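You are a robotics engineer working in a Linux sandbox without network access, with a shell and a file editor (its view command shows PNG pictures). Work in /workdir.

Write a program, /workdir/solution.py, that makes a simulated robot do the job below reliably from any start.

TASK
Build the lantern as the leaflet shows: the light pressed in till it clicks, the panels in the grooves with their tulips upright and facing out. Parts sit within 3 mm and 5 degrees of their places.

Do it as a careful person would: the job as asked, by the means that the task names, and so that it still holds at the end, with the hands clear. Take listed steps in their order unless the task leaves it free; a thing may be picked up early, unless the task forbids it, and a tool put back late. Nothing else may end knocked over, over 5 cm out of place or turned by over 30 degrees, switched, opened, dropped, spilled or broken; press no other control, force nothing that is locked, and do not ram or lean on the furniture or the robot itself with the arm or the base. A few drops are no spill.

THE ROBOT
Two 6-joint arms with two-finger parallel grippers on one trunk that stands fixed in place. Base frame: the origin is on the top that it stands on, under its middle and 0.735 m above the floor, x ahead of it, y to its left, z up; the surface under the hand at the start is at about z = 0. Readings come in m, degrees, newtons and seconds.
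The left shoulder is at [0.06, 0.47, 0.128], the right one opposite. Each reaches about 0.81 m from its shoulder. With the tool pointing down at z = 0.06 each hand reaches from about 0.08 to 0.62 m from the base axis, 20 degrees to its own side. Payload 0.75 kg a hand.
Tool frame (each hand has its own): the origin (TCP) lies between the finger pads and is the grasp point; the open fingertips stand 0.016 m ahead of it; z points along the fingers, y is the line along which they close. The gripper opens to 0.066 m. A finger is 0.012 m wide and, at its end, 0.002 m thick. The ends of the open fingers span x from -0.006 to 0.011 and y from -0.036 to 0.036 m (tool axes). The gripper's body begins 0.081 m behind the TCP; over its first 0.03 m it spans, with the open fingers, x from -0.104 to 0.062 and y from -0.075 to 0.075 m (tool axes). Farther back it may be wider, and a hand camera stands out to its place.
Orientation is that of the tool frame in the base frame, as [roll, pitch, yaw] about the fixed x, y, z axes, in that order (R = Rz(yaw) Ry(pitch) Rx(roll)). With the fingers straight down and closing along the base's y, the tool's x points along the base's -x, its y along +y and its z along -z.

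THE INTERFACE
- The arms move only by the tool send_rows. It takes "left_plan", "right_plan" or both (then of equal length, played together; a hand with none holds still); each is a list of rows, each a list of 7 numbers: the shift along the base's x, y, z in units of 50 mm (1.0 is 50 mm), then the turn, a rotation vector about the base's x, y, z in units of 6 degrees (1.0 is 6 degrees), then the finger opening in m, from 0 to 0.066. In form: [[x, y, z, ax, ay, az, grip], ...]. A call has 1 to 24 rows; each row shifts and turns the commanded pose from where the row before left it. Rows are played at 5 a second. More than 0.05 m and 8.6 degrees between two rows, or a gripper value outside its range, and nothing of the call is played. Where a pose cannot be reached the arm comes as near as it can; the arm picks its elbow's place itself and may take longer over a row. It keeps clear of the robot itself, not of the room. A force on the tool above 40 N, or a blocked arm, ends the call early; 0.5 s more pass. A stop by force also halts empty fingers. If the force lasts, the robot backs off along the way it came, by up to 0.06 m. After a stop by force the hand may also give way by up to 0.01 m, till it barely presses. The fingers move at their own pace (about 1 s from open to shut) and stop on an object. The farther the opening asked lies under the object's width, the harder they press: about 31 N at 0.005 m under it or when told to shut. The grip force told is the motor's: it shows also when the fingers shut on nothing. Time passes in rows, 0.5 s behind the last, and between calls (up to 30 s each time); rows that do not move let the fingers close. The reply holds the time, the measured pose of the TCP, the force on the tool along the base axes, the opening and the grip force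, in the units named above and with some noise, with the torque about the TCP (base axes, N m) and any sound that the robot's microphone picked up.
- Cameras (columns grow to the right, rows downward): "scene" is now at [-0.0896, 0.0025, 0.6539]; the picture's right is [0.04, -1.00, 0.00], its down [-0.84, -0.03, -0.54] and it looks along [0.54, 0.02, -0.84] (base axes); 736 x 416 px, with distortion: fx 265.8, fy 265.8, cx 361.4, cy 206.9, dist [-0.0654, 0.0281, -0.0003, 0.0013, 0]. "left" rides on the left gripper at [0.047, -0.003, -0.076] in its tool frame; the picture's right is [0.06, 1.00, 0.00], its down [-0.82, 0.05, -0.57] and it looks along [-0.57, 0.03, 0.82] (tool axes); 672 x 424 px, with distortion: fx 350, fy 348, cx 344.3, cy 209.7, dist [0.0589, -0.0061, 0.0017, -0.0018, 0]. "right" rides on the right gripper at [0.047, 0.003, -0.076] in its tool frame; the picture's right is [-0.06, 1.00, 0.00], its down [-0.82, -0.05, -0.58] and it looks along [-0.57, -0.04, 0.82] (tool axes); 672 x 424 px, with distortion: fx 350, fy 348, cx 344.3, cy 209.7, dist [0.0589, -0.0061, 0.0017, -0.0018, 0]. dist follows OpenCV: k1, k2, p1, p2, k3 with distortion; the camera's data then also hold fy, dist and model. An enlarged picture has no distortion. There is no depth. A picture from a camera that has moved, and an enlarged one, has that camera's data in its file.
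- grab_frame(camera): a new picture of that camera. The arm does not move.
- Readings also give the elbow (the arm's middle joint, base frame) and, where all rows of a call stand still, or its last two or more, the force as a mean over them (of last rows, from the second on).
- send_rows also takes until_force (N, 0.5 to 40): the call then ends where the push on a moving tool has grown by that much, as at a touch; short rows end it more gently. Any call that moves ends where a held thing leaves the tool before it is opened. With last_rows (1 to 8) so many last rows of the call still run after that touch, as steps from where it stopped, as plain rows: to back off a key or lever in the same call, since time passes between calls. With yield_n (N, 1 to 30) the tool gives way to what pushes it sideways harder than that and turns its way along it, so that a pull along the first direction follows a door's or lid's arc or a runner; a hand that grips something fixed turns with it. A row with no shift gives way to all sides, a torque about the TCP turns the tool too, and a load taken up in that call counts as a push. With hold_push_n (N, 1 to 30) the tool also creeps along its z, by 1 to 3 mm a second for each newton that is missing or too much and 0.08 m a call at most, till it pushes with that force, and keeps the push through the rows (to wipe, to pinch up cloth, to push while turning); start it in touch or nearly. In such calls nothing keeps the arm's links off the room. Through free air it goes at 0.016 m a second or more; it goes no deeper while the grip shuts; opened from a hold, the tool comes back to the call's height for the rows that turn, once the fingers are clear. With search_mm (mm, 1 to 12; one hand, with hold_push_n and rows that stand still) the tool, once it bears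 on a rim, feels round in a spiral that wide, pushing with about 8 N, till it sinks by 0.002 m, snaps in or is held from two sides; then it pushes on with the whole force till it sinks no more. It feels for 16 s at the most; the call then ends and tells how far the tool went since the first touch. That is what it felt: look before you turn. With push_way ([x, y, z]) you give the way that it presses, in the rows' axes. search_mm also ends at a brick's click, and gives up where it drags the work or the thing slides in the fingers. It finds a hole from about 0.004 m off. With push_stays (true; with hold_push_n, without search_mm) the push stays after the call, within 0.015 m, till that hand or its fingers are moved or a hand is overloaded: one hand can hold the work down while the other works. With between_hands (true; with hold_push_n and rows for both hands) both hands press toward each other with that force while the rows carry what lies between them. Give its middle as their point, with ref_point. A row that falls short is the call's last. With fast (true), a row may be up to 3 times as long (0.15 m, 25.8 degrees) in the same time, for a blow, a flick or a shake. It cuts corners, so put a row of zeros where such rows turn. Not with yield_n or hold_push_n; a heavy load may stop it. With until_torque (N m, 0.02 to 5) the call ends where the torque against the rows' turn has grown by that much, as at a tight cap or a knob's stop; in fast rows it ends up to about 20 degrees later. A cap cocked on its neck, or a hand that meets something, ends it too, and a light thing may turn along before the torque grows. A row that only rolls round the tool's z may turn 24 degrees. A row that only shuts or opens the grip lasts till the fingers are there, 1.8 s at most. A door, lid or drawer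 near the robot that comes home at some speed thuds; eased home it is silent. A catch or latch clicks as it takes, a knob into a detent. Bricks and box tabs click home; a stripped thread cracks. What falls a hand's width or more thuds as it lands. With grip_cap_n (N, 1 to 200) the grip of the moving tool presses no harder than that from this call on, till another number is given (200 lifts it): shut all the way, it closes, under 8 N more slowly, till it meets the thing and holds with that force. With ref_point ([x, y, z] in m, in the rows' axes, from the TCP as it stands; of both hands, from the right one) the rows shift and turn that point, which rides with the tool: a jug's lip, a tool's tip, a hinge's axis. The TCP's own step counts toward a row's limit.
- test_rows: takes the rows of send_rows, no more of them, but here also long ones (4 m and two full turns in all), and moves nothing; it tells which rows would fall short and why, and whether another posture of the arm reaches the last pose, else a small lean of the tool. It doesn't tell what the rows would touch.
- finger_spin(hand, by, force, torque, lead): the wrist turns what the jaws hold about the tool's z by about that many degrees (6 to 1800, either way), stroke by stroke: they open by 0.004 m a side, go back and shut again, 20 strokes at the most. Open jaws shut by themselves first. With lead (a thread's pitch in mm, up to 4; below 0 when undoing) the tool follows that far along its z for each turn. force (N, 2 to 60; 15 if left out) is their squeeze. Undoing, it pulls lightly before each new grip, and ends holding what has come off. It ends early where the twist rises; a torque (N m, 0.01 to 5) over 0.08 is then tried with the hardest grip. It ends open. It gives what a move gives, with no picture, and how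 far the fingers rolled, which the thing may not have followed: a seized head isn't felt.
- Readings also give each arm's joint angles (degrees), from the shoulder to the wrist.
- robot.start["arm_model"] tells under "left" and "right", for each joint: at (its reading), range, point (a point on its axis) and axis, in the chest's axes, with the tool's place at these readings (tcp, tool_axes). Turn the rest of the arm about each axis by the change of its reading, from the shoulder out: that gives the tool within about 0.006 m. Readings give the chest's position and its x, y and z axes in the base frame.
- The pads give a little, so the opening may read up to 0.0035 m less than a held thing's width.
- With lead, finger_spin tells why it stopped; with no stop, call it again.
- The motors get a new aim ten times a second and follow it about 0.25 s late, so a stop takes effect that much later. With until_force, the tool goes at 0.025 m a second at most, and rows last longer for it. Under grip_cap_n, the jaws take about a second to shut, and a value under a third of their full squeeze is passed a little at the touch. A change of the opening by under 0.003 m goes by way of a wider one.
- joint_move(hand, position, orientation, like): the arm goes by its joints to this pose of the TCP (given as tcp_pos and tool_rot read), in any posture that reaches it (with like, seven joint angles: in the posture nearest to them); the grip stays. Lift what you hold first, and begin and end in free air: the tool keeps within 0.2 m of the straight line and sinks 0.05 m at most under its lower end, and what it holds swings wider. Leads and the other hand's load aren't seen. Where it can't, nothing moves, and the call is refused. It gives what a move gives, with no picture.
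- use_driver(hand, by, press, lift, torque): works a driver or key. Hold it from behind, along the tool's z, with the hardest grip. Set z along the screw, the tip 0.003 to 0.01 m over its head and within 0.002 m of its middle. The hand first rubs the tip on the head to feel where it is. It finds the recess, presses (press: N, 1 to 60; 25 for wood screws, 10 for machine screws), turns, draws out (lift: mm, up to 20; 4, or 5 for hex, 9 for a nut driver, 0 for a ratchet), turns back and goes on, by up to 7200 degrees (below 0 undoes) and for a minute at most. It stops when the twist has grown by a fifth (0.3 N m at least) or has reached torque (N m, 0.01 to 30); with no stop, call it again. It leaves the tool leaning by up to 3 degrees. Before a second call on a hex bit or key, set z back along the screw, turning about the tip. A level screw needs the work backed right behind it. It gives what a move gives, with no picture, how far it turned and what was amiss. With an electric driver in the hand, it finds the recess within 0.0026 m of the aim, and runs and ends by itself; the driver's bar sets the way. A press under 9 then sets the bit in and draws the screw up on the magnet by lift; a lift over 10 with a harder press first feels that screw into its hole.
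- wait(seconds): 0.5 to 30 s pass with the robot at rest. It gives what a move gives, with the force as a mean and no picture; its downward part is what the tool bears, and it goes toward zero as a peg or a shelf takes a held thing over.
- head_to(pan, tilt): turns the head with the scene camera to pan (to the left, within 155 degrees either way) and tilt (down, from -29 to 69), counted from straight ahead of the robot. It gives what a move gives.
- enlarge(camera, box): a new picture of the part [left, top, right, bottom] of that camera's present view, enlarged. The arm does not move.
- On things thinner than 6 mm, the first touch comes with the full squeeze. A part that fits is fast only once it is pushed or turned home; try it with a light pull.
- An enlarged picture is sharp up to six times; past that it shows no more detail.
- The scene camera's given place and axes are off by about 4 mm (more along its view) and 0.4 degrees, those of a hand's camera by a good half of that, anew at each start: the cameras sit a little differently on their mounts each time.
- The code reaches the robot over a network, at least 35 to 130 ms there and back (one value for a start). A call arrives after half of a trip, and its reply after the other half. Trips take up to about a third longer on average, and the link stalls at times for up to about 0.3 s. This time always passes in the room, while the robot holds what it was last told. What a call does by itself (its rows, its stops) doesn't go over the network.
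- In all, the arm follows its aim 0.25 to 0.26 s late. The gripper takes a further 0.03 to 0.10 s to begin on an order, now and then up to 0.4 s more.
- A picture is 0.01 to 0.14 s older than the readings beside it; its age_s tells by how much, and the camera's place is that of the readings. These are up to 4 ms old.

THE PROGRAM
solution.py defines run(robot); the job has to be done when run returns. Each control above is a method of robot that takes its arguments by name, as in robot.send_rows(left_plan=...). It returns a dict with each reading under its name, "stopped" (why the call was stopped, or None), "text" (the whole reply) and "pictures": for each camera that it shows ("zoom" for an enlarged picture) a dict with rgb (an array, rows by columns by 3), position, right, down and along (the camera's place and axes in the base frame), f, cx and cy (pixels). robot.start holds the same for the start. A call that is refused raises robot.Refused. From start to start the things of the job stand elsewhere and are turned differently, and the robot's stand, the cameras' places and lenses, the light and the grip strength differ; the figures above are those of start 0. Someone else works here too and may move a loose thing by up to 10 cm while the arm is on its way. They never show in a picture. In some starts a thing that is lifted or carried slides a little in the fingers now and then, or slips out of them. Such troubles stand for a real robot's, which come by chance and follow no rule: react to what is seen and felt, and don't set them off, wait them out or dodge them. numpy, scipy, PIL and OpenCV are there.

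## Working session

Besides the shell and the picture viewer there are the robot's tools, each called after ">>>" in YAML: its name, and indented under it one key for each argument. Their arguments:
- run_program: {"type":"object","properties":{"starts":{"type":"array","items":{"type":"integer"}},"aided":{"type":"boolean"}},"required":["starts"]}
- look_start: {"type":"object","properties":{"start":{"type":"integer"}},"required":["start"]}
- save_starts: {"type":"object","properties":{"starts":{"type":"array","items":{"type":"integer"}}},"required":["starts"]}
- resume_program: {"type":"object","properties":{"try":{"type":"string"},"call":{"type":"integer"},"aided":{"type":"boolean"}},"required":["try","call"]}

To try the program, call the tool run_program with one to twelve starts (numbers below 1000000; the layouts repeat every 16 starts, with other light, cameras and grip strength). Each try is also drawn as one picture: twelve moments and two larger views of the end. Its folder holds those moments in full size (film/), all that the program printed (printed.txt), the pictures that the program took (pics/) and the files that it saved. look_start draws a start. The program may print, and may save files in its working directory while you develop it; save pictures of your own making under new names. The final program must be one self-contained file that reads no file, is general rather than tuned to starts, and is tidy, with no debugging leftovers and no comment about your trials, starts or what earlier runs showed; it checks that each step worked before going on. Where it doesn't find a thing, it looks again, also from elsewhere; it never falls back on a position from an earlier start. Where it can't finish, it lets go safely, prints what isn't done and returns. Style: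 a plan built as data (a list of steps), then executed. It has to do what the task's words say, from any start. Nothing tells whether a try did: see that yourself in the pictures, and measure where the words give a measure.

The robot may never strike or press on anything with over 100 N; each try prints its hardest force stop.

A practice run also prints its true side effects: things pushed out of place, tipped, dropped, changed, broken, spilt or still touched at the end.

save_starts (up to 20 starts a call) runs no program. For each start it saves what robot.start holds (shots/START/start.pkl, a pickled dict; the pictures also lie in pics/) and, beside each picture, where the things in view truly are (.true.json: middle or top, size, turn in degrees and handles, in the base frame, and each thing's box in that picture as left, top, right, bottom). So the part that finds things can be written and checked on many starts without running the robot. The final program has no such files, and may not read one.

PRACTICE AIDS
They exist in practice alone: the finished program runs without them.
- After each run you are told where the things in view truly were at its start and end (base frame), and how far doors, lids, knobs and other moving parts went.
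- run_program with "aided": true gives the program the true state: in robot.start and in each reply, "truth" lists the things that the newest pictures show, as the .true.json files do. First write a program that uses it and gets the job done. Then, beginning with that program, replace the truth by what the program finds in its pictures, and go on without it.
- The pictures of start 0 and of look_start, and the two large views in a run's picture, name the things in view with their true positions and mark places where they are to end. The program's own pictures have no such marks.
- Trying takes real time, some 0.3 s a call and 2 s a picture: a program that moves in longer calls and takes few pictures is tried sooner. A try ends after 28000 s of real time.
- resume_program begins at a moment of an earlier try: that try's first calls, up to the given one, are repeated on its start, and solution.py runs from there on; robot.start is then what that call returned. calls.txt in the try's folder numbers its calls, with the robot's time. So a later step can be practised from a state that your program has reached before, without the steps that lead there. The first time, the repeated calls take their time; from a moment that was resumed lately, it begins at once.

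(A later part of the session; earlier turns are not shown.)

```bash
cd /workdir && grep -v permit runs/031_start145/out.txt | cut -c1-220 | head -60; grep -c permit runs/031_start145/out.txt; grep "permit True" runs/031_start145/out.txt | cut -c1-200 | head -40
```

```text
r7.5 t12 tilt 12 [-4. -0. 25.] [ 60. -20. 152.  -6.  59. 153.] [ 68.  22.  94.   6.  52. -26.] | S panel board 9.1@[11 33 16] panel 4.9@[ 64  11 -80] foot 6.4@[-99 -26 -90] | E plinth 5.0@[ 11 -39  16] q3 up 92.0
r8.5 t12 tilt 12 [ 3. -2. 25.] [ 53. -18. 150.  -2.  60. 168.] [72. 22. 95. -1. 51.  6.] | S panel board 9.0@[ 11 -33  16] panel 4.7@[ 43 -16 -85] foot 3.1@[-106  -17  -92] | E plinth 5.0@[ 11 -39  16] q3 up 93.0
245
   permit True [ 60. -20. 152.  -6.  59. 153.] 3.62
   permit True [ 53. -18. 150.  -2.  60. 168.] 3.27
```

```bash
cd /workdir && cat e4.py; cat e1.py; cat build.sh; wc -l src/*
```

```text
def near(b,arm,q,op,spare):
    tool=arm.tool_at(q);sk=hand_shape(op).skin;pts=apply(tool,sk);o={}
    for x in b.things+b.fixtures:
        if x is spare: continue
        d=distance(pts,x);c=[(d.min(),sk[d.argmin()])]
        if x.name in HANDLING:
            l=apply(inverse(tool)@x.where,x.shape.skin);d=distance(l,Body('h',hand_shape(op),pose()));c.append((d.min(),l[d.argmin()]))
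        for d,p in c:
            if d<o.get(x.name,(.014,))[0]: o[x.name]=(d,p)
    return o
def rep(b,arm,path,op,spare):
    o={}
    for q in path:
        for k,v in near(b,arm,q,op,spare).items():
            if v[0]<o.get(k,(1,))[0]: o[k]=v
    return ' '.join(f'{k} {v[0]/MM:.1f}@{(v[1]/MM).round().astype(int)}' for k,v in o.items())
def tops(b,name,spot,n):
    G=HANDLING[name].grips;keep=list(G)
    for _ in range(n):
        m=b.best_move(b.loose(name),b.seat(spot))
        if m is None: break
        a=m.arm;op=HANDLING[name].opening
        P(show(m),'tilt',round(180-tilt_of(m.grip)),(m.grip[:3,3]/MM).round(),m.start.round(),m.end.round(),'| S',rep(b,a,[m.start,*a.line(m.start,backed(a.tool_at(m.start)))],op,m.part),'| E',rep(b,a,[m.end],op,m.part),'q3 up',a.joints_for(raised(a.tool_at(m.end),spot.depth+OVER),m.end)[2].round())
        G[:]=[g for g in G if g[1] is not m.grip]
    G[:]=keep

def show(m):
    t=m.arm.tool_at(m.end);return '%s%.1f t%d'%(m.arm.side[0],m.cost,round(180-tilt_of(t)))
def run(robot):
    b=resumed(robot);pm=Arm.permits;memo={}
    def permits(s,q):
        k=tuple(q.round(2))
        if k not in memo:
            memo[k]=pm(s,q);P('   permit',memo[k],q.round(),b.room(s,b.thing('light'),q,.028)/MM)
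        return memo[k]
    Arm.permits=permits
    tops(b,'light',plan()[1][3],7)
def run(robot):
    if 'STATE' in globals(): rig=resumed(robot)
    else: rig=Builder(wrapped(robot));rig.k=0
    rec=Builder.recover
    def recover(s): check(s);rec(s)
    Builder.recover=recover
    try:
        if globals().get('RECOVER'): rig.recover()
        for step in plan()[rig.k:globals().get('LAST')]:
            P('STEP',step[0])
            if not carry_out(rig,*step): P('GIVE UP');rig.give_up();return
            rig.k+=1;check(rig)
        P('ALL DONE')
    except Exception: P(traceback.format_exc()[-700:])
#!/bin/bash
cd /workdir; cat src/[a-y]_*.py devrun.py "$@" > solution.py; python3 -c "import ast;ast.parse(open('solution.py').read())"
    87 src/a_core.py
   231 src/b_shapes.py
   338 src/c_view.py
    66 src/d_chain.py
   278 src/e_arm.py
   189 src/f_rig.py
   495 src/g_eyes.py
   150 src/h_plan.py
   319 src/i_work.py
    47 src/y_main.py
  2200 total
```

```bash
cd /workdir && cat src/a_core.py src/b_shapes.py src/d_chain.py
```

```text
"""Builds the lantern kit with two soft arms.

Models of the parts' edges are fitted to the pictures of all three cameras. That tells where the things are, where the
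hands truly are, and how each part sits in the fingers. plan() at the end lists the steps, and run() carries them out.
"""
import contextlib
import copy
import functools
import heapq
import itertools

import cv2
import numpy as np
from scipy.sparse.csgraph import dijkstra
from scipy.spatial.transform import Rotation

MM = 0.001
UP = np.array([0.0, 0.0, 1.0])


# ---------------------------------------------------------------- geometry
def unit(v):
    v = np.asarray(v, float)
    return v / np.maximum(np.linalg.norm(v, axis=-1, keepdims=True), 1e-12)


def norm(v):
    return float(np.linalg.norm(v))


def wrap(angle, period=360.0):
    return (angle + period / 2) % period - period / 2


def turn(vector):
    """Rotation matrix of a rotation vector in degrees."""
    return cv2.Rodrigues(np.radians(np.asarray(vector, float)))[0]


def turn_of(matrix):
    """Rotation vector, in degrees, of a rotation matrix."""
    return Rotation.from_matrix(matrix[:3, :3]).as_rotvec(degrees=True)


def pose(position=(0, 0, 0), rotation=None, yaw=0.0):
    result = np.eye(4)
    result[:3, :3] = turn([0, 0, yaw]) if rotation is None else rotation
    result[:3, 3] = position
    return result


def inverse(a):
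    return pose(-a[:3, :3].T @ a[:3, 3], a[:3, :3].T)


def apply(a, points):
    return np.asarray(points, float) @ a[:3, :3].T + a[:3, 3]


def shifted(a, shift):
    return pose(a[:3, 3] + shift, a[:3, :3])


def raised(a, height):
    return shifted(a, UP * height)


def nudged(a, step):
    """The pose shifted by step[:3] (mm) and turned about its own origin by step[3:] (degrees)."""
    return pose(a[:3, 3] + np.asarray(step[:3]) * MM, turn(step[3:]) @ a[:3, :3])


def gap(a, b):
    """The step that nudges pose a into pose b."""
    return np.r_[(b[:3, 3] - a[:3, 3]) / MM, turn_of(b[:3, :3] @ a[:3, :3].T)]


def yaw_of(a):
    return float(np.degrees(np.arctan2(a[1, 0] - a[0, 1], a[0, 0] + a[1, 1])))


def doubt_of(shift, height=None, tilt=0.0, yaw=None):
    """The covariance of a pose from its standard deviations (mm, degrees)."""
    sigmas = [shift, shift, shift if height is None else height, tilt, tilt, tilt if yaw is None else yaw]
    return np.diag(np.maximum(sigmas, 1e-3) ** 2)


# ---------------------------------------------------------------- the kit
class Shape:
    """A rigid thing as its edges (straight, or round about z) and the boxes that fill it; given in mm."""

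    def __init__(self):
        self.lines, self.rings, self.barrels, self.solids = [], [], [], np.zeros((0, 2, 3))
        self.see_through = False  # whether the boxes are too rough to hide the shape's own edges

    def line(self, a, b):
        self.lines.append(np.array([a, b], float) * MM)

    def outline(self, corners, z):
        for a, b in zip(corners, corners[1:] + corners[:1]):
            self.line((*a, z), (*b, z))

    def prism(self, corners, low, high):
        self.outline(corners, low)
        self.outline(corners, high)
        for corner in corners:
            self.line((*corner, low), (*corner, high))

    def solid(self, a, b):
        self.solids = np.vstack([self.solids, [np.sort(np.array([a, b], float), axis=0) * MM]])

    def box(self, low, high):
        self.prism([(low[0], low[1]), (high[0], low[1]), (high[0], high[1]), (low[0], high[1])], low[2], high[2])
        self.solid(low, high)

    def ring(self, z, radius, x=0.0, y=0.0):
        self.rings.append(np.array([x, y, z, radius], float) * MM)

    def barrel(self, low, high, radius, x=0.0, y=0.0):
        self.barrels.append(np.array([x, y, low, high, radius], float) * MM)
        for angle in np.radians([12, 28, 45, 62, 78]):
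            a, b = radius * np.cos(angle), radius * np.sin(angle)
            self.solid((x - a, y - b, low), (x + a, y + b, high))

    def corners(self):
        return np.array(list(itertools.product(*zip(self.solids[:, 0].min(0), self.solids[:, 1].max(0)))))

    def skin(self):
        """Points all over the surface."""
        points, step = [], 0.014
        for low, high in self.solids:
            ticks = [np.linspace(a, b, int(np.ceil((b - a) / step)) + 1) for a, b in zip(low, high)]
            grid = np.stack(np.meshgrid(*ticks), -1).reshape(-1, 3)
            points.append(grid[((grid == low) | (grid == high)).any(1)])
        return np.vstack(points)

    def edge_points(self, eye, step):
        """Points along the edges as seen from eye (in the shape's axes), their directions and edge numbers."""
        lines = list(self.lines)
        for x, y, low, high, radius in self.barrels:
            away = eye[:2] - (x, y)
            spread = np.arccos(min(1.0, radius / max(norm(away), 1e-6)))
            for angle in np.arctan2(away[1], away[0]) + np.array([-spread, spread]):
                foot = (x + radius * np.cos(angle), y + radius * np.sin(angle))
                lines.append(np.array([(*foot, low), (*foot, high)]))
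        lines = np.array(lines).reshape(-1, 2, 3)
        spans = lines[:, 1] - lines[:, 0]
        counts = np.clip(np.linalg.norm(spans, axis=1) / step + 0.6, 0, 30).astype(int)
        numbers = [np.repeat(np.arange(len(lines)), counts)]
        shares = (np.arange(counts.sum()) - (np.cumsum(counts) - counts)[numbers[0]] + 0.5) / counts[numbers[0]]
        points, ways = [lines[numbers[0], 0] + spans[numbers[0]] * shares[:, None]], [unit(spans)[numbers[0]]]
        for k, (x, y, z, radius) in enumerate(self.rings):
            quarter = int(np.clip(np.pi * radius / 2 / step, 1, 14))
            angles = np.linspace(0, 2 * np.pi, 4 * quarter, endpoint=False)
            points.append(np.c_[x + radius * np.cos(angles), y + radius * np.sin(angles), z + 0 * angles])
            ways.append(np.c_[-np.sin(angles), np.cos(angles), 0 * angles])
            numbers.append(len(lines) + 4 * k + np.arange(4 * quarter) // quarter)
        return np.vstack(points), np.vstack(ways), np.concatenate(numbers)


def square(half, x=0.0, y=0.0):
    return [(x - half, y - half), (x + half, y - half), (x + half, y + half), (x - half, y + half)]


PLINTH_TOP, BOARD_TOP, RACK_TOP, RAIL_TOP = 28, 9, 25, 21  # heights over the table
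CORNER = 55  # of the posts from the lantern's middle, along either side
LIGHT_HEIGHT, CATCH_DEPTH, RECESS_DEPTH = 28, 2.5, 7.5
TENON, POST, PEG = 15, 130, 13
PANEL_HALF, PANEL_HEIGHT, FRAME_THICK, WINDOW = 49, 128, 9, 42
LID_PLUG, LID_THICK, KNOB = 7, 4, 24
RACK_POSTS = [(-105, y) for y in (-96, -32, 32, 96)]  # on their boards
RACK_PANELS = [(x, 60) for x in (-105, -35, 35, 105)]


def plinth_shape():
    """Origin in the middle of the top."""
    shape = Shape()
    shape.box((-70, -70, 3 - PLINTH_TOP), (70, 70, 0))
    shape.ring(0, 25.5)
    for x, y in square(CORNER):
        shape.outline(square(7.25, x, y), 0)
    return shape


def light_shape():
    """Origin in the middle of the underside."""
    shape = Shape()
    shape.barrel(0, 21, 25)
    for z, radius in ((0, 25), (21, 25), (21, 20)):
        shape.ring(z, radius)
    shape.solid((-10, -10, 0), (10, 10, 25))
    return shape


def post_shape():
    """Origin in the middle of the shoulder; the grooves face +x and +y."""
    shape = Shape()
    side, floor = 2.1, 5.4
    shape.prism([(-10, -10), (10, -10), (10, -side), (floor, -side), (floor, side), (10, side), (10, 10),
                 (side, 10), (side, floor), (-side, floor), (-side, 10), (-10, 10)], 0, POST)
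    shape.lines = [line for line in shape.lines if line[:, 2].min() > 0 or np.abs(line[:, :2]).max(1).min() > 9 * MM]
    for a, b in (((-10, -10), (10, -side)), ((-10, -10), (-side, 10)), ((-10, -10), (floor, floor)),
                 ((side, side), (10, 10))):
        shape.solid((*a, 0), (*b, POST))
    shape.box((-7, -7, 1.2 - TENON), (7, 7, 1))
    shape.barrel(POST, POST + PEG - 3, 3.9)
    shape.ring(POST + PEG, 2.5)
    shape.solid((-1.8, -1.8, POST), (1.8, 1.8, POST + PEG))
    return shape


def panel_shape():
    """Origin in the middle of the lower edge; the tulip faces -x."""
    shape = Shape()
    shape.box((-1.5, -PANEL_HALF, 0), (1.5, PANEL_HALF, PANEL_HEIGHT))
    return shape


def frame_shape():
    """Origin in the middle of the underside."""
    shape = Shape()
    shape.prism(square(70), 0, FRAME_THICK)
    shape.prism(square(WINDOW), 0, FRAME_THICK)
    for x, y in square(CORNER):
        shape.ring(FRAME_THICK, 4.3, x, y)
    for side in (-1, 1):
        shape.solid((-70, side * WINDOW, 0), (70, side * 70, FRAME_THICK))
        shape.solid((side * WINDOW, -70, 0), (side * 70, 70, FRAME_THICK))
    return shape


def lid_shape():
    """Origin in the middle of the plate's underside."""
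    shape = Shape()
    shape.box((-48, -48, 0), (48, 48, LID_THICK))
    shape.solid((-41, -41, -LID_PLUG), (41, 41, 1))
    shape.barrel(LID_THICK, LID_THICK + 10, 6.7)
    shape.barrel(LID_THICK + 10, LID_THICK + KNOB - 0.6, 10.6)
    for z, radius in ((0, 6.7), (10, 10.6), (KNOB - 0.5, 10.3)):
        shape.ring(LID_THICK + z, radius)
    return shape


def post_board_shape(loaded=False):
    """Origin in the middle of the underside; loaded, with the posts in their rack."""
    shape = Shape()
    shape.box((-145, -135, 0), (145, 135, BOARD_TOP))
    shape.box((-122, -120, BOARD_TOP), (-88, 120, RACK_TOP))
    for y in (-29.5, 29.5):
        shape.solid((-30, y - 5, BOARD_TOP), (120, y + 5, RAIL_TOP))
    for x, y in RACK_POSTS:
        if loaded:
            shape.box((x - 10, y - 10, RACK_TOP), (x + 10, y + 10, RACK_TOP + POST))
            shape.barrel(RACK_TOP + POST, RACK_TOP + POST + PEG - 3, 3.9, x, y)
        else:
            shape.outline(square(7.5, x, y), RACK_TOP)
    return shape


def panel_board_shape(loaded=False):
    """Origin in the middle of the underside; loaded, with the panels in their rack."""
    shape = Shape()
    shape.box((-145, -135, 0), (145, 135, BOARD_TOP))
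    shape.box((-123, -1, BOARD_TOP), (123, 121, RACK_TOP))
    for x, y in RACK_PANELS:
        if loaded:
            shape.box((x + 1.5, y - PANEL_HALF, RACK_TOP), (x + 4.5, y + PANEL_HALF, BOARD_TOP + PANEL_HEIGHT))
        else:
            shape.outline([(x - 2, y - 50), (x + 2, y - 50), (x + 2, y + 50), (x - 2, y + 50)], RACK_TOP)
    return shape


def leaflet_shape():
    """Origin in the middle of the lower edge; it leans back towards +x."""
    shape = Shape()
    corners = [(0, -210, 2), (0, 210, 2), (155, 210, 263), (155, -210, 263)]
    for a, b in zip(corners, corners[1:] + corners[:1]):
        shape.line(a, b)
    for k in range(8):
        shape.solid((19.5 * k + 5, -210, 0), (193, 210, 33 * k + 30))
    shape.see_through = True
    return shape


@functools.lru_cache(32)
def hand_shape(opening):
    """The gripper in its tool frame."""
    shape = Shape()
    half = opening / 2 / MM
    for side in (-1, 1):
        for front in (16, 6, -4, -14, -24, -34):
            back = 26 - front
            shape.solid((-2 - 0.34 * back, side * (half + 0.08 * (16 - front)), front),
                        (8.2 + 0.24 * back, side * (half + 2 + 0.42 * back), front - 10))
        shape.solid((-28, side * (half + 4), -41), (30, side * (half + 28), -62))
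        shape.solid((-21, side * (half + 4), -62), (21, side * (half + 28), -70))
    shape.solid((-21, -76, -70), (21, 76, -103))
    for x, y in ((32, 20), (29, 38), (25, 57)):
        shape.solid((-x, -y, -95), (x, y, -103))
    shape.solid((-45, -32, -88), (22, 32, -140))
    shape.solid((-99, -26, -90), (-45, 26, -140))
    shape.solid((-106, -17, -92), (-99, 17, -140))
    shape.solid((21, -11, -80), (64, 11, -97))
    return shape


def fingertip_shape(opening):
    """The edges of the fingers that their own camera sees, in the tool frame."""
    shape = Shape()
    half = opening / 2 / MM
    for side in (-1, 1):
        shape.line((8.2, side * half, 16), (-1.8, side * half, 16))
        shape.line((-1.8, side * half, 16), (-17.3, side * (half + 4.1), -30))
        shape.line((8.2, side * (half + 1.8), 16), (15.4, side * (half + 17.2), -20))
    return shape


# ---------------------------------------------------------------- the arms
class Chain:
    """The kinematics of one arm, in its six moving joints (degrees); with all at zero it points straight up."""

    def __init__(self, model, chest):
        self.moving = [k for k, (low, high) in enumerate(model["range"]) if high > low]
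        self.range = np.array(model["range"])[self.moving]
        self.points = np.array(model["point"])[self.moving] + chest
        self.axes = unit(np.array(model["axis"])[self.moving])
        self.tool = pose(np.array(model["tcp"]) + chest, np.array(model["tool_axes"]).T)
        tool, points, axes = self.links(-np.array(model["at"])[self.moving])[:3]
        points[2:, :2] = points[2:, 0].mean(), points[0, 1]
        self.points, self.axes, self.tool = points, np.round(axes), pose([*points[2, :2], tool[2, 3]])
        self.shoulder = points[1]
        self.upper, self.fore, self.hand = points[2] - points[1], points[4, 2] - points[2, 2], tool[2, 3] - points[4, 2]

    def links(self, joints):
        """The tool's pose, a point and the direction of each joint's axis, and each link's rotation."""
        moved, points, axes, rotations = np.eye(4), [], [], []
        for point, axis, angle in zip(self.points, self.axes, joints):
            points.append(moved[:3, :3] @ point + moved[:3, 3])
            axes.append(moved[:3, :3] @ axis)
            rotation = turn(axis * angle)
            moved = moved @ pose(point - rotation @ point, rotation)
            rotations.append(moved[:3, :3])
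        return moved @ self.tool, np.array(points), np.array(axes), rotations

    def forward(self, joints):
        return self.links(joints)[0]

    def jacobian(self, joints):
        """The tool's pose, and its step (mm, degrees) for a degree of each joint."""
        tool, points, axes, _ = self.links(joints)
        return tool, np.vstack([np.cross(axes, tool[:3, 3] - points).T * np.radians(1) / MM, axes.T])

    def postures(self, target, margin=3.0):
        """The elbow-up postures that put the tool at the target, each joint `margin` inside its range."""
        x, y, z = target[:3, 3] - self.hand * target[:3, 2] - self.shoulder
        upper, reach = norm(self.upper), np.hypot(x, y)
        cosine = (reach ** 2 + z ** 2 - upper ** 2 - self.fore ** 2) / (2 * upper * self.fore)
        if abs(cosine) >= 1:
            return []
        bend, lean, side = np.arccos(cosine), np.arctan2(self.upper[0], self.upper[2]), self.axes[0, 2]
        lift = np.arctan2(reach, z) - np.arctan2(self.fore * np.sin(bend), upper + self.fore * cosine) - lean
        swing, lift, elbow = np.degrees([np.arctan2(y, x), lift, bend + lean])
        wrist = (turn([0, 0, swing]) @ turn([0, lift + elbow, 0])).T @ target[:3, :3]
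        roll, pitch, spin = np.degrees([np.arctan2(wrist[1, 2], wrist[0, 2]), np.arccos(np.clip(wrist[2, 2], -1, 1)),
                                        np.arctan2(wrist[2, 1], -wrist[2, 0])])
        found = [np.array([side * swing, lift, elbow, side * wrap(roll + flip), sign * pitch, side * wrap(spin + flip)])
                 for flip, sign in ((0, 1), (180, -1))]
        return [q for q in found if (q > self.range[:, 0] + margin).all() and (q < self.range[:, 1] - margin).all()]

    def spare(self, joints):
        """How many degrees the posture lies from a joint's limit or a stretched elbow."""
        return min((joints - self.range[:, 0]).min(), (self.range[:, 1] - joints).min(), (joints[2] - 20) / 2)

    def nearest(self, target, near, margin=0.5):
        """The posture for the target that is nearest to the given one, or None."""
        return min(self.postures(target, margin), key=lambda q: np.abs(q - near).sum(), default=None)


def hand_pose(position, heading=0.0, tilt=0.0, roll=0.0):
    """A tool pose whose fingers point down, tilted towards the heading, and close across it (roll 0 or 180)."""
    return pose(position, turn([0, 0, heading]) @ turn([0, 180 - tilt, 0]) @ turn([0, 0, roll]))
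```

```bash
cd /workdir && cat src/e_arm.py src/f_rig.py
```

```text
class Trouble(Exception):
    """A step did not work."""


class Calibration:
    """Learns from camera fixes how far the tool truly lies from its reading, as a smooth function of the joints."""

    def __init__(self, chain):
        self.chain, self.joints, self.features, self.errors, self.noises = chain, [], [], [], []
        self.weights = self.inverse = None

    def _features(self, joints):
        """What one standard deviation of each joint offset, sag and mounting error does to the tool."""
        tool, slope = self.chain.jacobian(joints)
        lever = (tool[:3, 3] - self.chain.shoulder) / MM
        lean = np.vstack([np.cross(np.eye(3), lever).T * np.radians(1), np.eye(3)])
        hand, fore, upper = np.hypot(*tool[:2, 2]), *np.sin(np.radians([joints[1] + joints[2], joints[1] + 11]))
        sag = np.column_stack([slope[:, 1] * (upper + 0.6 * fore), slope[:, 2] * fore,
                               slope[:, 3] * slope[2, 3] / 3.5, slope[:, 4] * slope[2, 4] / 3.5, slope[:, 2] * hand])
        own = np.kron(np.diag([1.0, 0.4]), tool[:3, :3])
        return np.hstack([slope * [1.5, 1.5, 2.0, 2.5, 2.5, 3.0], 0.5 * sag, 3.0 * np.eye(6)[:, :3], 0.4 * lean, own])

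    def _covariance(self, joints, features):
        near = np.exp(-0.5 * (((np.array(self.joints) - joints) / [25, 25, 30, 40, 40, 90]) ** 2).sum(1))
        return np.hstack([features @ other.T + share * doubt_of(1.0, tilt=0.3)
                          for other, share in zip(self.features, near)])

    def add(self, joints, error, noise):
        """Takes in a fix, in place of earlier ones from the same posture."""
        keep = [np.abs(known - joints).max() > 2.5 for known in self.joints]
        for values in (self.joints, self.features, self.errors, self.noises):
            values[:] = itertools.compress(values, keep)
        self.joints.append(joints)
        self.features.append(self._features(joints))
        self.errors.append(error)
        self.noises.append(noise + doubt_of(0.4, tilt=0.15))
        total = np.vstack([self._covariance(*known) for known in zip(self.joints, self.features)])
        for k, block in enumerate(self.noises):
            total[6 * k:6 * k + 6, 6 * k:6 * k + 6] += block
        self.inverse = np.linalg.inv(total)
        self.weights = self.inverse @ np.concatenate(self.errors)

    def error(self, joints):
        return self._covariance(joints, self._features(joints)) @ self.weights if self.joints else np.zeros(6)

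    def doubt(self, joints):
        features = self._features(joints)
        doubt = features @ features.T + doubt_of(1.2, tilt=0.36)
        if self.joints:
            shared = self._covariance(joints, features)
            doubt -= shared @ self.inverse @ shared.T
        return doubt


class Lag:
    """Learns how far each joint's aim has to lead it (degrees), for the weight on it and for its friction."""

    def __init__(self, chain):
        self.chain = chain
        self.weights = np.array([[0, 0.2, 0, 0], [1.55, 0.14, 0.77, 0], [1.55, 0.14, 0.77, 0],
                                 [3, 0.12, 1.5, 0], [3, 0.08, 1.5, 0], [0, 0.3, 0, 0]], float)
        self.doubts = [np.diag([slope, 0.07, 0.4 * slope, 0.1]) ** 2 for slope in (0.4, 0.4, 0.4, 3, 3, 3)]

    def _features(self, joints, way):
        tool, points, axes, _ = self.chain.links(joints)
        masses = ((2, 0.5, points[2]), (3, 0.75, (points[2] + points[4]) / 2), (6, 0.9, apply(tool, (0, 0, -0.11))))
        moment = sum(mass * np.cross(axes, centre - points)[:, 2] * (np.arange(6) < count)
                     for count, mass, centre in masses)
        return np.column_stack([moment, way, way * np.abs(moment), np.ones(6)])

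    def lead(self, joints, way):
        return (self._features(joints, way) * self.weights).sum(1)

    def learn(self, joints, way, lead, which):
        for k, features in enumerate(self._features(joints, way)):
            if which[k]:
                self.doubts[k][3, 3] += 0.025 ** 2
                gain = self.doubts[k] @ features / (features @ self.doubts[k] @ features + 0.14 ** 2)
                self.weights[k] += gain * np.clip(lead[k] - features @ self.weights[k], -0.5, 0.5)
                self.doubts[k] -= np.outer(gain, features @ self.doubts[k])


class Arm:
    """One arm: its readings, where its tool truly is, and how it is moved."""
    OPEN, PARKED = 0.066, np.array([5.0, -22.0, 85.0, 0.0, 105.0, 0.0])
    STRIDE = np.array([2.5, 3.0, 3.0, 5.0, 5.0, 7.0])  # of the joints in one row
    ELBOW = np.array(list(itertools.product((-15, 80), (-58, 58), (320,)))) * MM  # its corners on the upper arm

    def __init__(self, rig, side):
        start = rig.robot.start
        self.rig, self.side = rig, side
        self.chain = Chain(start["arm_model"][side], np.array(start["chest position"]))
        self.calibration, self.lag = Calibration(self.chain), Lag(self.chain)
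        self.read(start)
        self.aim, self.grip, self.awake = self.joints, self.OPEN, False
        self.told_mount = self.mount = inverse(self.chain.forward(self.joints)) @ View(start["pictures"][side]).told
        self.load = self.hold = None  # the part in the fingers, and its pose in the tool's axes
        self.standpoint = None  # the posture of the last fix, and the hand as it was seen there

    def read(self, reply):
        """Takes in a reply; the joint angles are sharpened with the finer readings of the tool and the elbow."""
        value = {name: np.array(reply[f"{self.side}_{name}"], float)
                 for name in ("joint angles", "tcp_pos", "tool_rot", "elbow", "force", "opening")}
        joints = value["joint angles"][self.chain.moving]
        tool, slope = self.chain.jacobian(joints)
        _, points, axes, _ = self.chain.links(joints)
        elbow = np.cross(axes, points[2] - points).T * np.radians(1) / MM * [1, 1, 0, 0, 0, 0]
        told = pose(value["tcp_pos"], Rotation.from_euler("xyz", value["tool_rot"], degrees=True).as_matrix())
        weights = np.repeat([10, 20, 4, 20, 20], 3)
        misses = np.r_[gap(tool, told), (value["elbow"] - points[2]) / MM, np.zeros(6)]
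        self.joints = joints + np.linalg.lstsq(np.vstack([slope, elbow, np.eye(6)]) * weights[:, None],
                                               misses * weights, rcond=None)[0]
        self.force, self.opening = value["force"], float(value["opening"])

    def tool_at(self, joints):
        return nudged(self.chain.forward(joints), self.calibration.error(joints))

    @property
    def tool(self):
        return self.tool_at(self.joints)

    def eye_at(self, joints):
        return apply(self.tool_at(joints), self.mount[:3, 3])

    def joints_for(self, target, near=None):
        """The joint readings at which the tool truly is at the target, or None."""
        joints = self.joints if near is None else near
        for _ in range(3):
            joints = self.chain.nearest(nudged(target, -self.calibration.error(joints)), joints)
            if joints is None:
                return None
        return joints

    def line(self, joints, target, step=0.015):
        """The postures along the straight way from a posture to the target, or None where the arm can't follow."""
        start = self.tool_at(joints)
        way = gap(start, target)
        count = int(max(norm(way[:3]) * MM / step, norm(way[3:]) / 5)) + 1
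        path = [joints]
        for k in range(count):
            path.append(self.joints_for(nudged(start, way * (k + 1) / count), path[-1]))
            if path[-1] is None or np.abs(path[-1] - path[-2]).max() > 25:
                return None
        return path[1:]

    def retreats(self, joints):
        """Postures above and behind this one, through which a way may lead."""
        tool = self.chain.forward(joints)
        inward = unit((self.chain.shoulder - tool[:3, 3]) * [1, 1, 0])
        shifts = [UP * rise + aside for rise in (0.05, 0.11, 0.18, 0.26)
                  for aside in (0, 0.08 * inward, -0.4 * rise * inward, -0.06 * tool[:3, 2])]
        found = [self.chain.nearest(shifted(tool, shift), joints, 2.0) for shift in shifts]
        found += [joints - [0, lift, bend, 0, 0, 0]
                  for lift, bend in ((0, 15), (0, 35), (12, 0), (12, 20), (28, 0), (28, 20))]
        return [q for q in found if q is not None and np.abs(q - joints).max() < 70 and self.chain.spare(q) > 2]

    def bodies(self, joints=None):
        """The hand and the links, as things that hide or are in the way."""
        joints = self.joints if joints is None else joints
        _, points, _, rotations = self.chain.links(joints)
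        tool = self.tool_at(joints)
        bodies = [Body("hand", hand_shape(self.opening), tool)]
        for low, high, where in (((-30, -30, -140), (30, 30, -215), tool),
                                 ((-28, -38, -30), (28, 38, 320), pose(points[2], rotations[2])),
                                 ((-30, -50, 0), (60, 50, 330), pose(points[1], rotations[1])),
                                 ((-55, -65, -128), (55, 65, 30), pose(points[1], rotations[0]))):
            bodies.append(Body("link", Shape(), where))
            bodies[-1].shape.solid(low, high)
        return bodies

    def play(self, path):
        """Leads the aim through the postures, one to a row."""
        poses = [self.chain.forward(joints) for joints in [self.aim, *path]]
        rows = []
        for a, b in zip(poses, poses[1:]):
            step = gap(a, b)
            parts = int(max(norm(step[:3]) / 45, norm(step[3:]) / 8)) + 1
            rows += [row_of(step / parts, self.grip)] * parts
        for first in range(0, len(rows), 24):
            reply = self.rig.call("send_rows", **{f"{self.side}_plan": rows[first:first + 24]})
            if reply["stopped"] or "out of reach" in reply["text"]:
                self.aim, self.awake = self.joints, False
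                raise Trouble(f"the {self.side} arm was stopped: {reply['stopped'] or 'out of reach'}")
        self.aim = path[-1]

    def permits(self, joints):
        """Whether the robot, which keeps clear of itself, lets a tightly folded arm come down to this posture."""
        if joints[2] < 128:
            return True
        tool = self.chain.forward(joints + self.lag.lead(joints, np.zeros(6)))
        tool = shifted(tool, 2 * MM * unit((self.chain.shoulder - tool[:3, 3]) * [1, 1, 0]))
        above = self.chain.nearest(raised(tool, 0.15), joints)
        poses = [self.chain.forward(via) for via in np.linspace(self.aim, joints if above is None else above, 7)]
        rows = [row_of(gap(a, b), self.grip) for a, b in zip(poses, [*poses[1:], tool])]
        return "would fall short" not in self.rig.robot.test_rows(**{f"{self.side}_plan": rows})["text"]

    def wake(self, shift):
        """Shifts the tool by its joints, after which its aim is known exactly."""
        told = shifted(self.chain.forward(self.joints), shift)
        aim, like = self.chain.nearest(told, self.joints), np.zeros(7)
        if aim is None:
            raise Trouble(f"the {self.side} arm can't reach {np.round(told[:3, 3], 3)}")
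        like[self.chain.moving] = aim
        self.rig.call("joint_move", hand=self.side, position=told[:3, 3].tolist(), like=like.tolist(),
                      orientation=Rotation.from_matrix(told[:3, :3]).as_euler("xyz", degrees=True).tolist())
        self.aim, self.awake = aim, True

    def follow(self, path, touching=False):
        """Leads the joints through the postures; in free air it then takes the strain off them."""
        way, aims, first = np.zeros(6), [], self.joints
        for last, joints in zip([first, *path], path):
            way = np.clip(0.9 * way + (joints - last) / 0.08, -1, 1)
            aims.append(joints + self.lag.lead(joints, way))
        rest = [] if touching else [aims[-1], path[-1] + self.lag.lead(path[-1], way * [0.2, 0.2, 0.2, 1, 1, 1])]
        self.play(aims + rest)
        if self.awake and not touching:
            moved = way * (self.joints - [first, *path][max(0, len(path) - 5)])
            self.lag.learn(self.joints, way, aims[-1] - self.joints, (moved > 0.5) | (np.arange(6) > 2))

    def path_to(self, target, step=0.015, start=None):
        path = self.line(self.joints if start is None else start, target, step)
        if path is None:
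            raise Trouble(f"the {self.side} arm can't reach {np.round(target[:3, 3], 3)}")
        return path

    def glide(self, path):
        """Follows the postures through free air, slowing down at the end."""
        before = [self.joints, *path][-2]
        self.follow([*path[:-1], before + 0.65 * (path[-1] - before), path[-1]])

    def move(self, target, step=0.015):
        self.glide(self.path_to(target, step))

    def solve(self, joints, target, point, free, leeway):
        """The change of the free joints that best takes a point (tool axes) to the target, and what is left over,
        joint scatter included; leeway says how much each of the six misses (mm, degrees) matters."""
        tool, offset = self.tool_at(joints), pose(point)
        slope = self.chain.jacobian(joints)[1]
        slope[:3] += np.cross(slope[3:].T, tool[:3, :3] @ point).T * np.radians(1) / MM
        slope, miss = slope[:, free] / np.array(leeway)[:, None], gap(tool @ offset, target @ offset) / leeway
        change = np.zeros(6)
        change[free] = np.linalg.solve(slope.T @ slope + 0.15 ** 2 * np.eye(len(free)), slope.T @ miss)
        return change, norm(miss - slope @ change[free]) ** 2 + norm(0.15 * slope) ** 2

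    def trim(self, target, point=(0, 0, 0), leeway=(0.8, 0.8, 1.5, 0.8, 0.8, 0.8), tries=5):
        """Corrects the pose till it is within leeway, leaving the big joints, which stick, alone where it can;
        returns how far the point is still off."""
        for _ in range(tries):
            if np.abs(gap(self.tool @ pose(point), target @ pose(point)) / leeway).max() < 1:
                break
            choices = [self.solve(self.joints, target, point, [*big, 3, 4, 5], leeway)
                       for count in range(4) for big in itertools.combinations(range(3), count)]
            change = min(choices, key=lambda choice: choice[1] - 0.5 * (np.abs(choice[0][:3]) > 0.25).sum())[0]
            self.follow([self.joints + change])
        return norm(apply(self.tool, point) - apply(target, point))

    def swing(self, joints, height):
        """The change of the shoulder alone that raises the tool by about this height."""
        return np.eye(6)[1] * height / MM / self.chain.jacobian(joints)[1][2, 1]

    def stab(self, target, point, depth, leeway):
        """Aims with the wrist, then lowers the point through the target with the shoulder alone."""
        landing = self.joints
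        for _ in range(2):
            landing = landing + self.solve(landing, target, point, [1, 3, 4, 5], leeway)[0]
        start, end = np.where(np.arange(6) == 1, self.joints, landing), landing - self.swing(landing, depth)
        self.follow(list(np.linspace(start, end, int(abs(end[1] - start[1]) / 0.3) + 2)), touching=True)

        self.grip = opening
        self.play([self.aim] * 2)


def row_of(step, grip):
    """The row of send_rows for a step (mm, degrees)."""
    return [*(step / [50, 50, 50, 6, 6, 6]).tolist(), float(grip)]


# ---------------------------------------------------------------- the robot in its room
def distance(points, body):
    """How far each point lies outside the body."""
    local = apply(inverse(body.where), points)[:, None]
    beyond = np.maximum(body.shape.solids[:, 0] - local, local - body.shape.solids[:, 1])
    return (np.linalg.norm(np.maximum(beyond, 0), axis=2) + np.minimum(beyond.max(2), 0)).min(1)


def within(points, others, margin):
    """Which of the points lie within the margin of the box round the others."""
    return ((points > others.min(0) - margin) & (points < others.max(0) + margin)).all(1)


class Rig:
    """Both arms, the cameras, and the things as far as they are known."""

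    def __init__(self, robot):
        self.robot, self.things, self.heard = robot, [], ""
        self.arms = [Arm(self, "left"), Arm(self, "right")]
        self.lenses = {name: View(picture) for name, picture in robot.start["pictures"].items()}
        self.head = None  # the scene camera, once it has been aimed
        mast, foot = Shape(), Shape()
        mast.solid((-90, -45, 0), (60, 45, 60))
        mast.solid((-150, -30, 0), (35, 30, 500))
        foot.solid((-100, -58, 0), (100, 58, 21))
        foot.solid((-60, -35, 0), (60, 35, 170))
        self.fixtures = [Body("foot", foot, pose(arm.chain.shoulder * [1, 1, 0], yaw=yaw))
                         for arm in self.arms for yaw in (0, 60, 120)] + [Body("mast", mast, pose())]

    def call(self, control, **arguments):
        try:
            reply = getattr(self.robot, control)(**arguments)
        except self.robot.Refused as refusal:
            raise Trouble(f"the robot refused {control}: {refusal}") from refusal
        self.heard += "".join(line for line in reply["text"].splitlines() if line.startswith("heard"))
        for arm in self.arms:
            arm.read(reply)
            if arm.load:
                arm.load.where = arm.tool @ arm.hold
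        return reply

    def other(self, arm):
        return self.arms[1 - self.arms.index(arm)]

    def holder(self, body):
        return next((arm for arm in self.arms if arm.load is body), None)

    # pictures
    def turn_head(self, pan, tilt):
        self.call("head_to", pan=pan, tilt=tilt)
        self.call("wait", seconds=0.5)
        self.lenses["scene"] = View(self.robot.grab_frame(camera="scene")["pictures"]["scene"])
        self.head = Body("scene camera", where=self.lenses["scene"].told, doubt=doubt_of(5, 7, 0.45))

    def window(self, camera, place, points):
        """The part of a camera's picture that shows the points, or None if that is most of it."""
        lens = self.lenses[camera]
        pixels = np.clip(lens.pixels_of(apply(inverse(place), points)), 0, lens.size)
        half = lens.size / 2 * max(1 / 6, (np.ptp(pixels, axis=0) / lens.size).max())
        if half[0] >= 0.36 * lens.size[0]:
            return None
        middle = np.clip((pixels.min(0) + pixels.max(0)) / 2, half, lens.size - half)
        return np.r_[middle - half, middle + half].round().astype(int).tolist()

    def _picture(self, camera, place, points):
        box = None if points is None else self.window(camera, place, points)
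        if box:
            return self.robot.enlarge(camera=camera, box=box)["pictures"]["zoom"]
        return self.robot.grab_frame(camera=camera)["pictures"][camera]

    def scene_view(self, points):
        return View(self._picture("scene", self.head.where, points), self.head,
                    blockers=[body for arm in self.arms for body in arm.bodies()])

    def hand_view(self, arm, points=None, carrier=None):
        """A view from the arm's camera; the carrier is its hand, shared by views from one standpoint."""
        if carrier is None:
            carrier = Body(arm.side, hand_shape(arm.opening), arm.tool, arm.calibration.doubt(arm.joints))
        picture = self._picture(arm.side, carrier.where @ arm.mount, points)
        return View(picture, carrier, arm.mount, [carrier, *self.other(arm).bodies()])

    # moving without touching
    def clearances(self, arm, path, opening=None, load=None, spare=(), enough=0.03, alone=False):
        """For each posture, the least distance from the arm and its load (a shape and its hold) to all else."""
        carried = [Body("hand", hand_shape(arm.opening if opening is None else opening), pose())]
        carried += [Body("load", *load)] if load else []
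        skin = np.vstack([apply(body.where, body.shape.skin) for body in carried])
        obstacles = [body for body in self.things + self.fixtures if body not in spare and body is not arm.load]
        obstacles += [] if alone else self.other(arm).bodies()
        spans = np.array([apply(body.where, body.shape.corners()) for body in obstacles])
        thin = [apply(body.where, body.shape.skin) for body in obstacles if body.name in HANDLING]
        thin, error = np.vstack([np.zeros((0, 3)), *thin]), arm.calibration.error(path[len(path) // 2])
        for joints in path:
            told, points, _, rotations = arm.chain.links(joints)
            tool = nudged(told, error if len(path) < 8 else arm.calibration.error(joints))
            hand = np.vstack([apply(tool, skin), apply(pose(points[1], rotations[1]), Arm.ELBOW)])
            links = np.vstack([np.linspace(points[2], points[4], 14),
                               np.linspace(points[4], apply(tool, (0, 0, -0.15)), 3)])
            cloud, radii = np.vstack([hand, links]), np.r_[np.zeros(len(hand)), np.full(len(links), 0.04)]
            least = min(enough, (cloud[:, 2] - radii).min() + 0.008)
            low, high = (cloud.T - radii).min(1) - enough, (cloud.T + radii).max(1) + enough
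            for k in np.flatnonzero(((spans.max(1) > low) & (spans.min(1) < high)).all(1)):
                near = within(cloud, spans[k], enough + radii[:, None])
                least = (distance(cloud[near], obstacles[k]) - radii[near]).min(initial=least)
            local = apply(inverse(tool), thin)
            for body in carried:
                least = distance(local[within(local, skin, enough)], body).min(initial=least)
            yield least

    def clearance(self, arm, path, *how, **named):
        return min(self.clearances(arm, path, *how, **named))

    def route(self, arm, goal):
        """Postures that lead the arm to the goal posture, or None. The way is nowhere much tighter than at its ends,
        widens from them as soon as it can, and is taken in shorter steps where it is tight."""
        load = (arm.load.shape, arm.hold) if arm.load else None
        stops = np.array([arm.joints, goal, Arm.PARKED, *arm.retreats(arm.joints), *arm.retreats(goal)])
        ends = np.array(list(self.clearances(arm, stops[:2], load=load)))
        ends = np.minimum(ends, 0.8 * ends) - 1 * MM

        def leg(a, b):
            """What the straight way between two postures costs beyond its length, and its postures."""
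            path = np.linspace(a, b, int((np.abs(b - a) / Arm.STRIDE).max()) + 2)
            rooms = np.array(list(itertools.takewhile(lambda room: room >= min(*ends, *ends / 2),
                                                      self.clearances(arm, path[1:], load=load))))
            if len(rooms) < len(path) - 1:
                return np.inf, None
            away = (np.abs(path[1:, None] - stops[:2]) / Arm.STRIDE).max(2)
            lack = np.maximum(0, np.minimum(0.025, (ends + 2.5 * MM * away).min(1)) - rooms)
            steps = [[(before + after) / 2, after] if room < 0.015 else [after]
                     for before, after, room in zip(path, path[1:], rooms)]
            return 10 * (lack / np.maximum(rooms, MM)).sum(), sum(steps, [])

        costs, legs = np.linalg.norm((stops - stops[:, None]) / Arm.STRIDE, axis=2) + 5, {}
        while True:
            before, chain = dijkstra(costs, indices=0, return_predecessors=True)[1], [1]
            while before[chain[0]] >= 0:
                chain.insert(0, before[chain[0]])
            pairs = list(zip(chain, chain[1:]))
            unknown = next((pair for pair in pairs[-1:] + pairs[:-1] if pair not in legs), None)
            if unknown is None:
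                P('  route',len(legs),len(chain),round(sum(costs[p] for p in pairs)),(ends/MM).round())
                return [joints for pair in pairs for joints in legs[pair]] or None
            cost, legs[unknown] = leg(*stops[list(unknown)])
            costs[unknown] += cost

    def travel(self, arm, goal, grip=None):
        """Takes the arm to the posture and the grip, with the fingers no wider on the way than they have to be."""
        if grip is not None and grip < arm.grip:
            arm.set_grip(grip)
        if not self.try_travel(arm, [goal]):
            raise Trouble(f"the {arm.side} arm has no free way")
        if grip is not None and grip > arm.grip:
            arm.set_grip(grip)

    def try_travel(self, arm, goals):
        """Takes the arm to the first of the postures to which it has a free way; tells whether there is one."""
        for goal in goals:
            if np.abs(goal - arm.joints).max() <= 1.0:
                return True
            path = self.route(arm, goal)
            if path:
                arm.glide(path)
                return True
        return False

    def hoisted(self, arm, joints):
        """This posture of a loaded arm, or one a little above it that leaves more room for the load to slide."""
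        options = [arm.joints_for(raised(arm.tool_at(joints), rise), joints) for rise in (0.022, 0.011)]
        options = [q for q in options if q is not None and arm.chain.spare(q) > 2 and np.abs(q - joints).max() < 20]
        return max([*options, joints], key=lambda q: self.clearance(arm, [q], load=(arm.load.shape, arm.hold)))

    def park(self, arm):
        self.travel(arm, Arm.PARKED, None if arm.load else Arm.OPEN)
        if not arm.awake:
            arm.wake(0.02 * UP)


def around(point, radius, height=None):
    """The corners of a box about a point."""
    height = radius if height is None else height
    return point + np.array(list(itertools.product((-radius, radius), (-radius, radius), (-height, height))))


def extent(body, margin=0.0):
    corners = body.shape.corners()
    return apply(body.where, corners + margin * np.sign(corners - corners.mean(0)))
```

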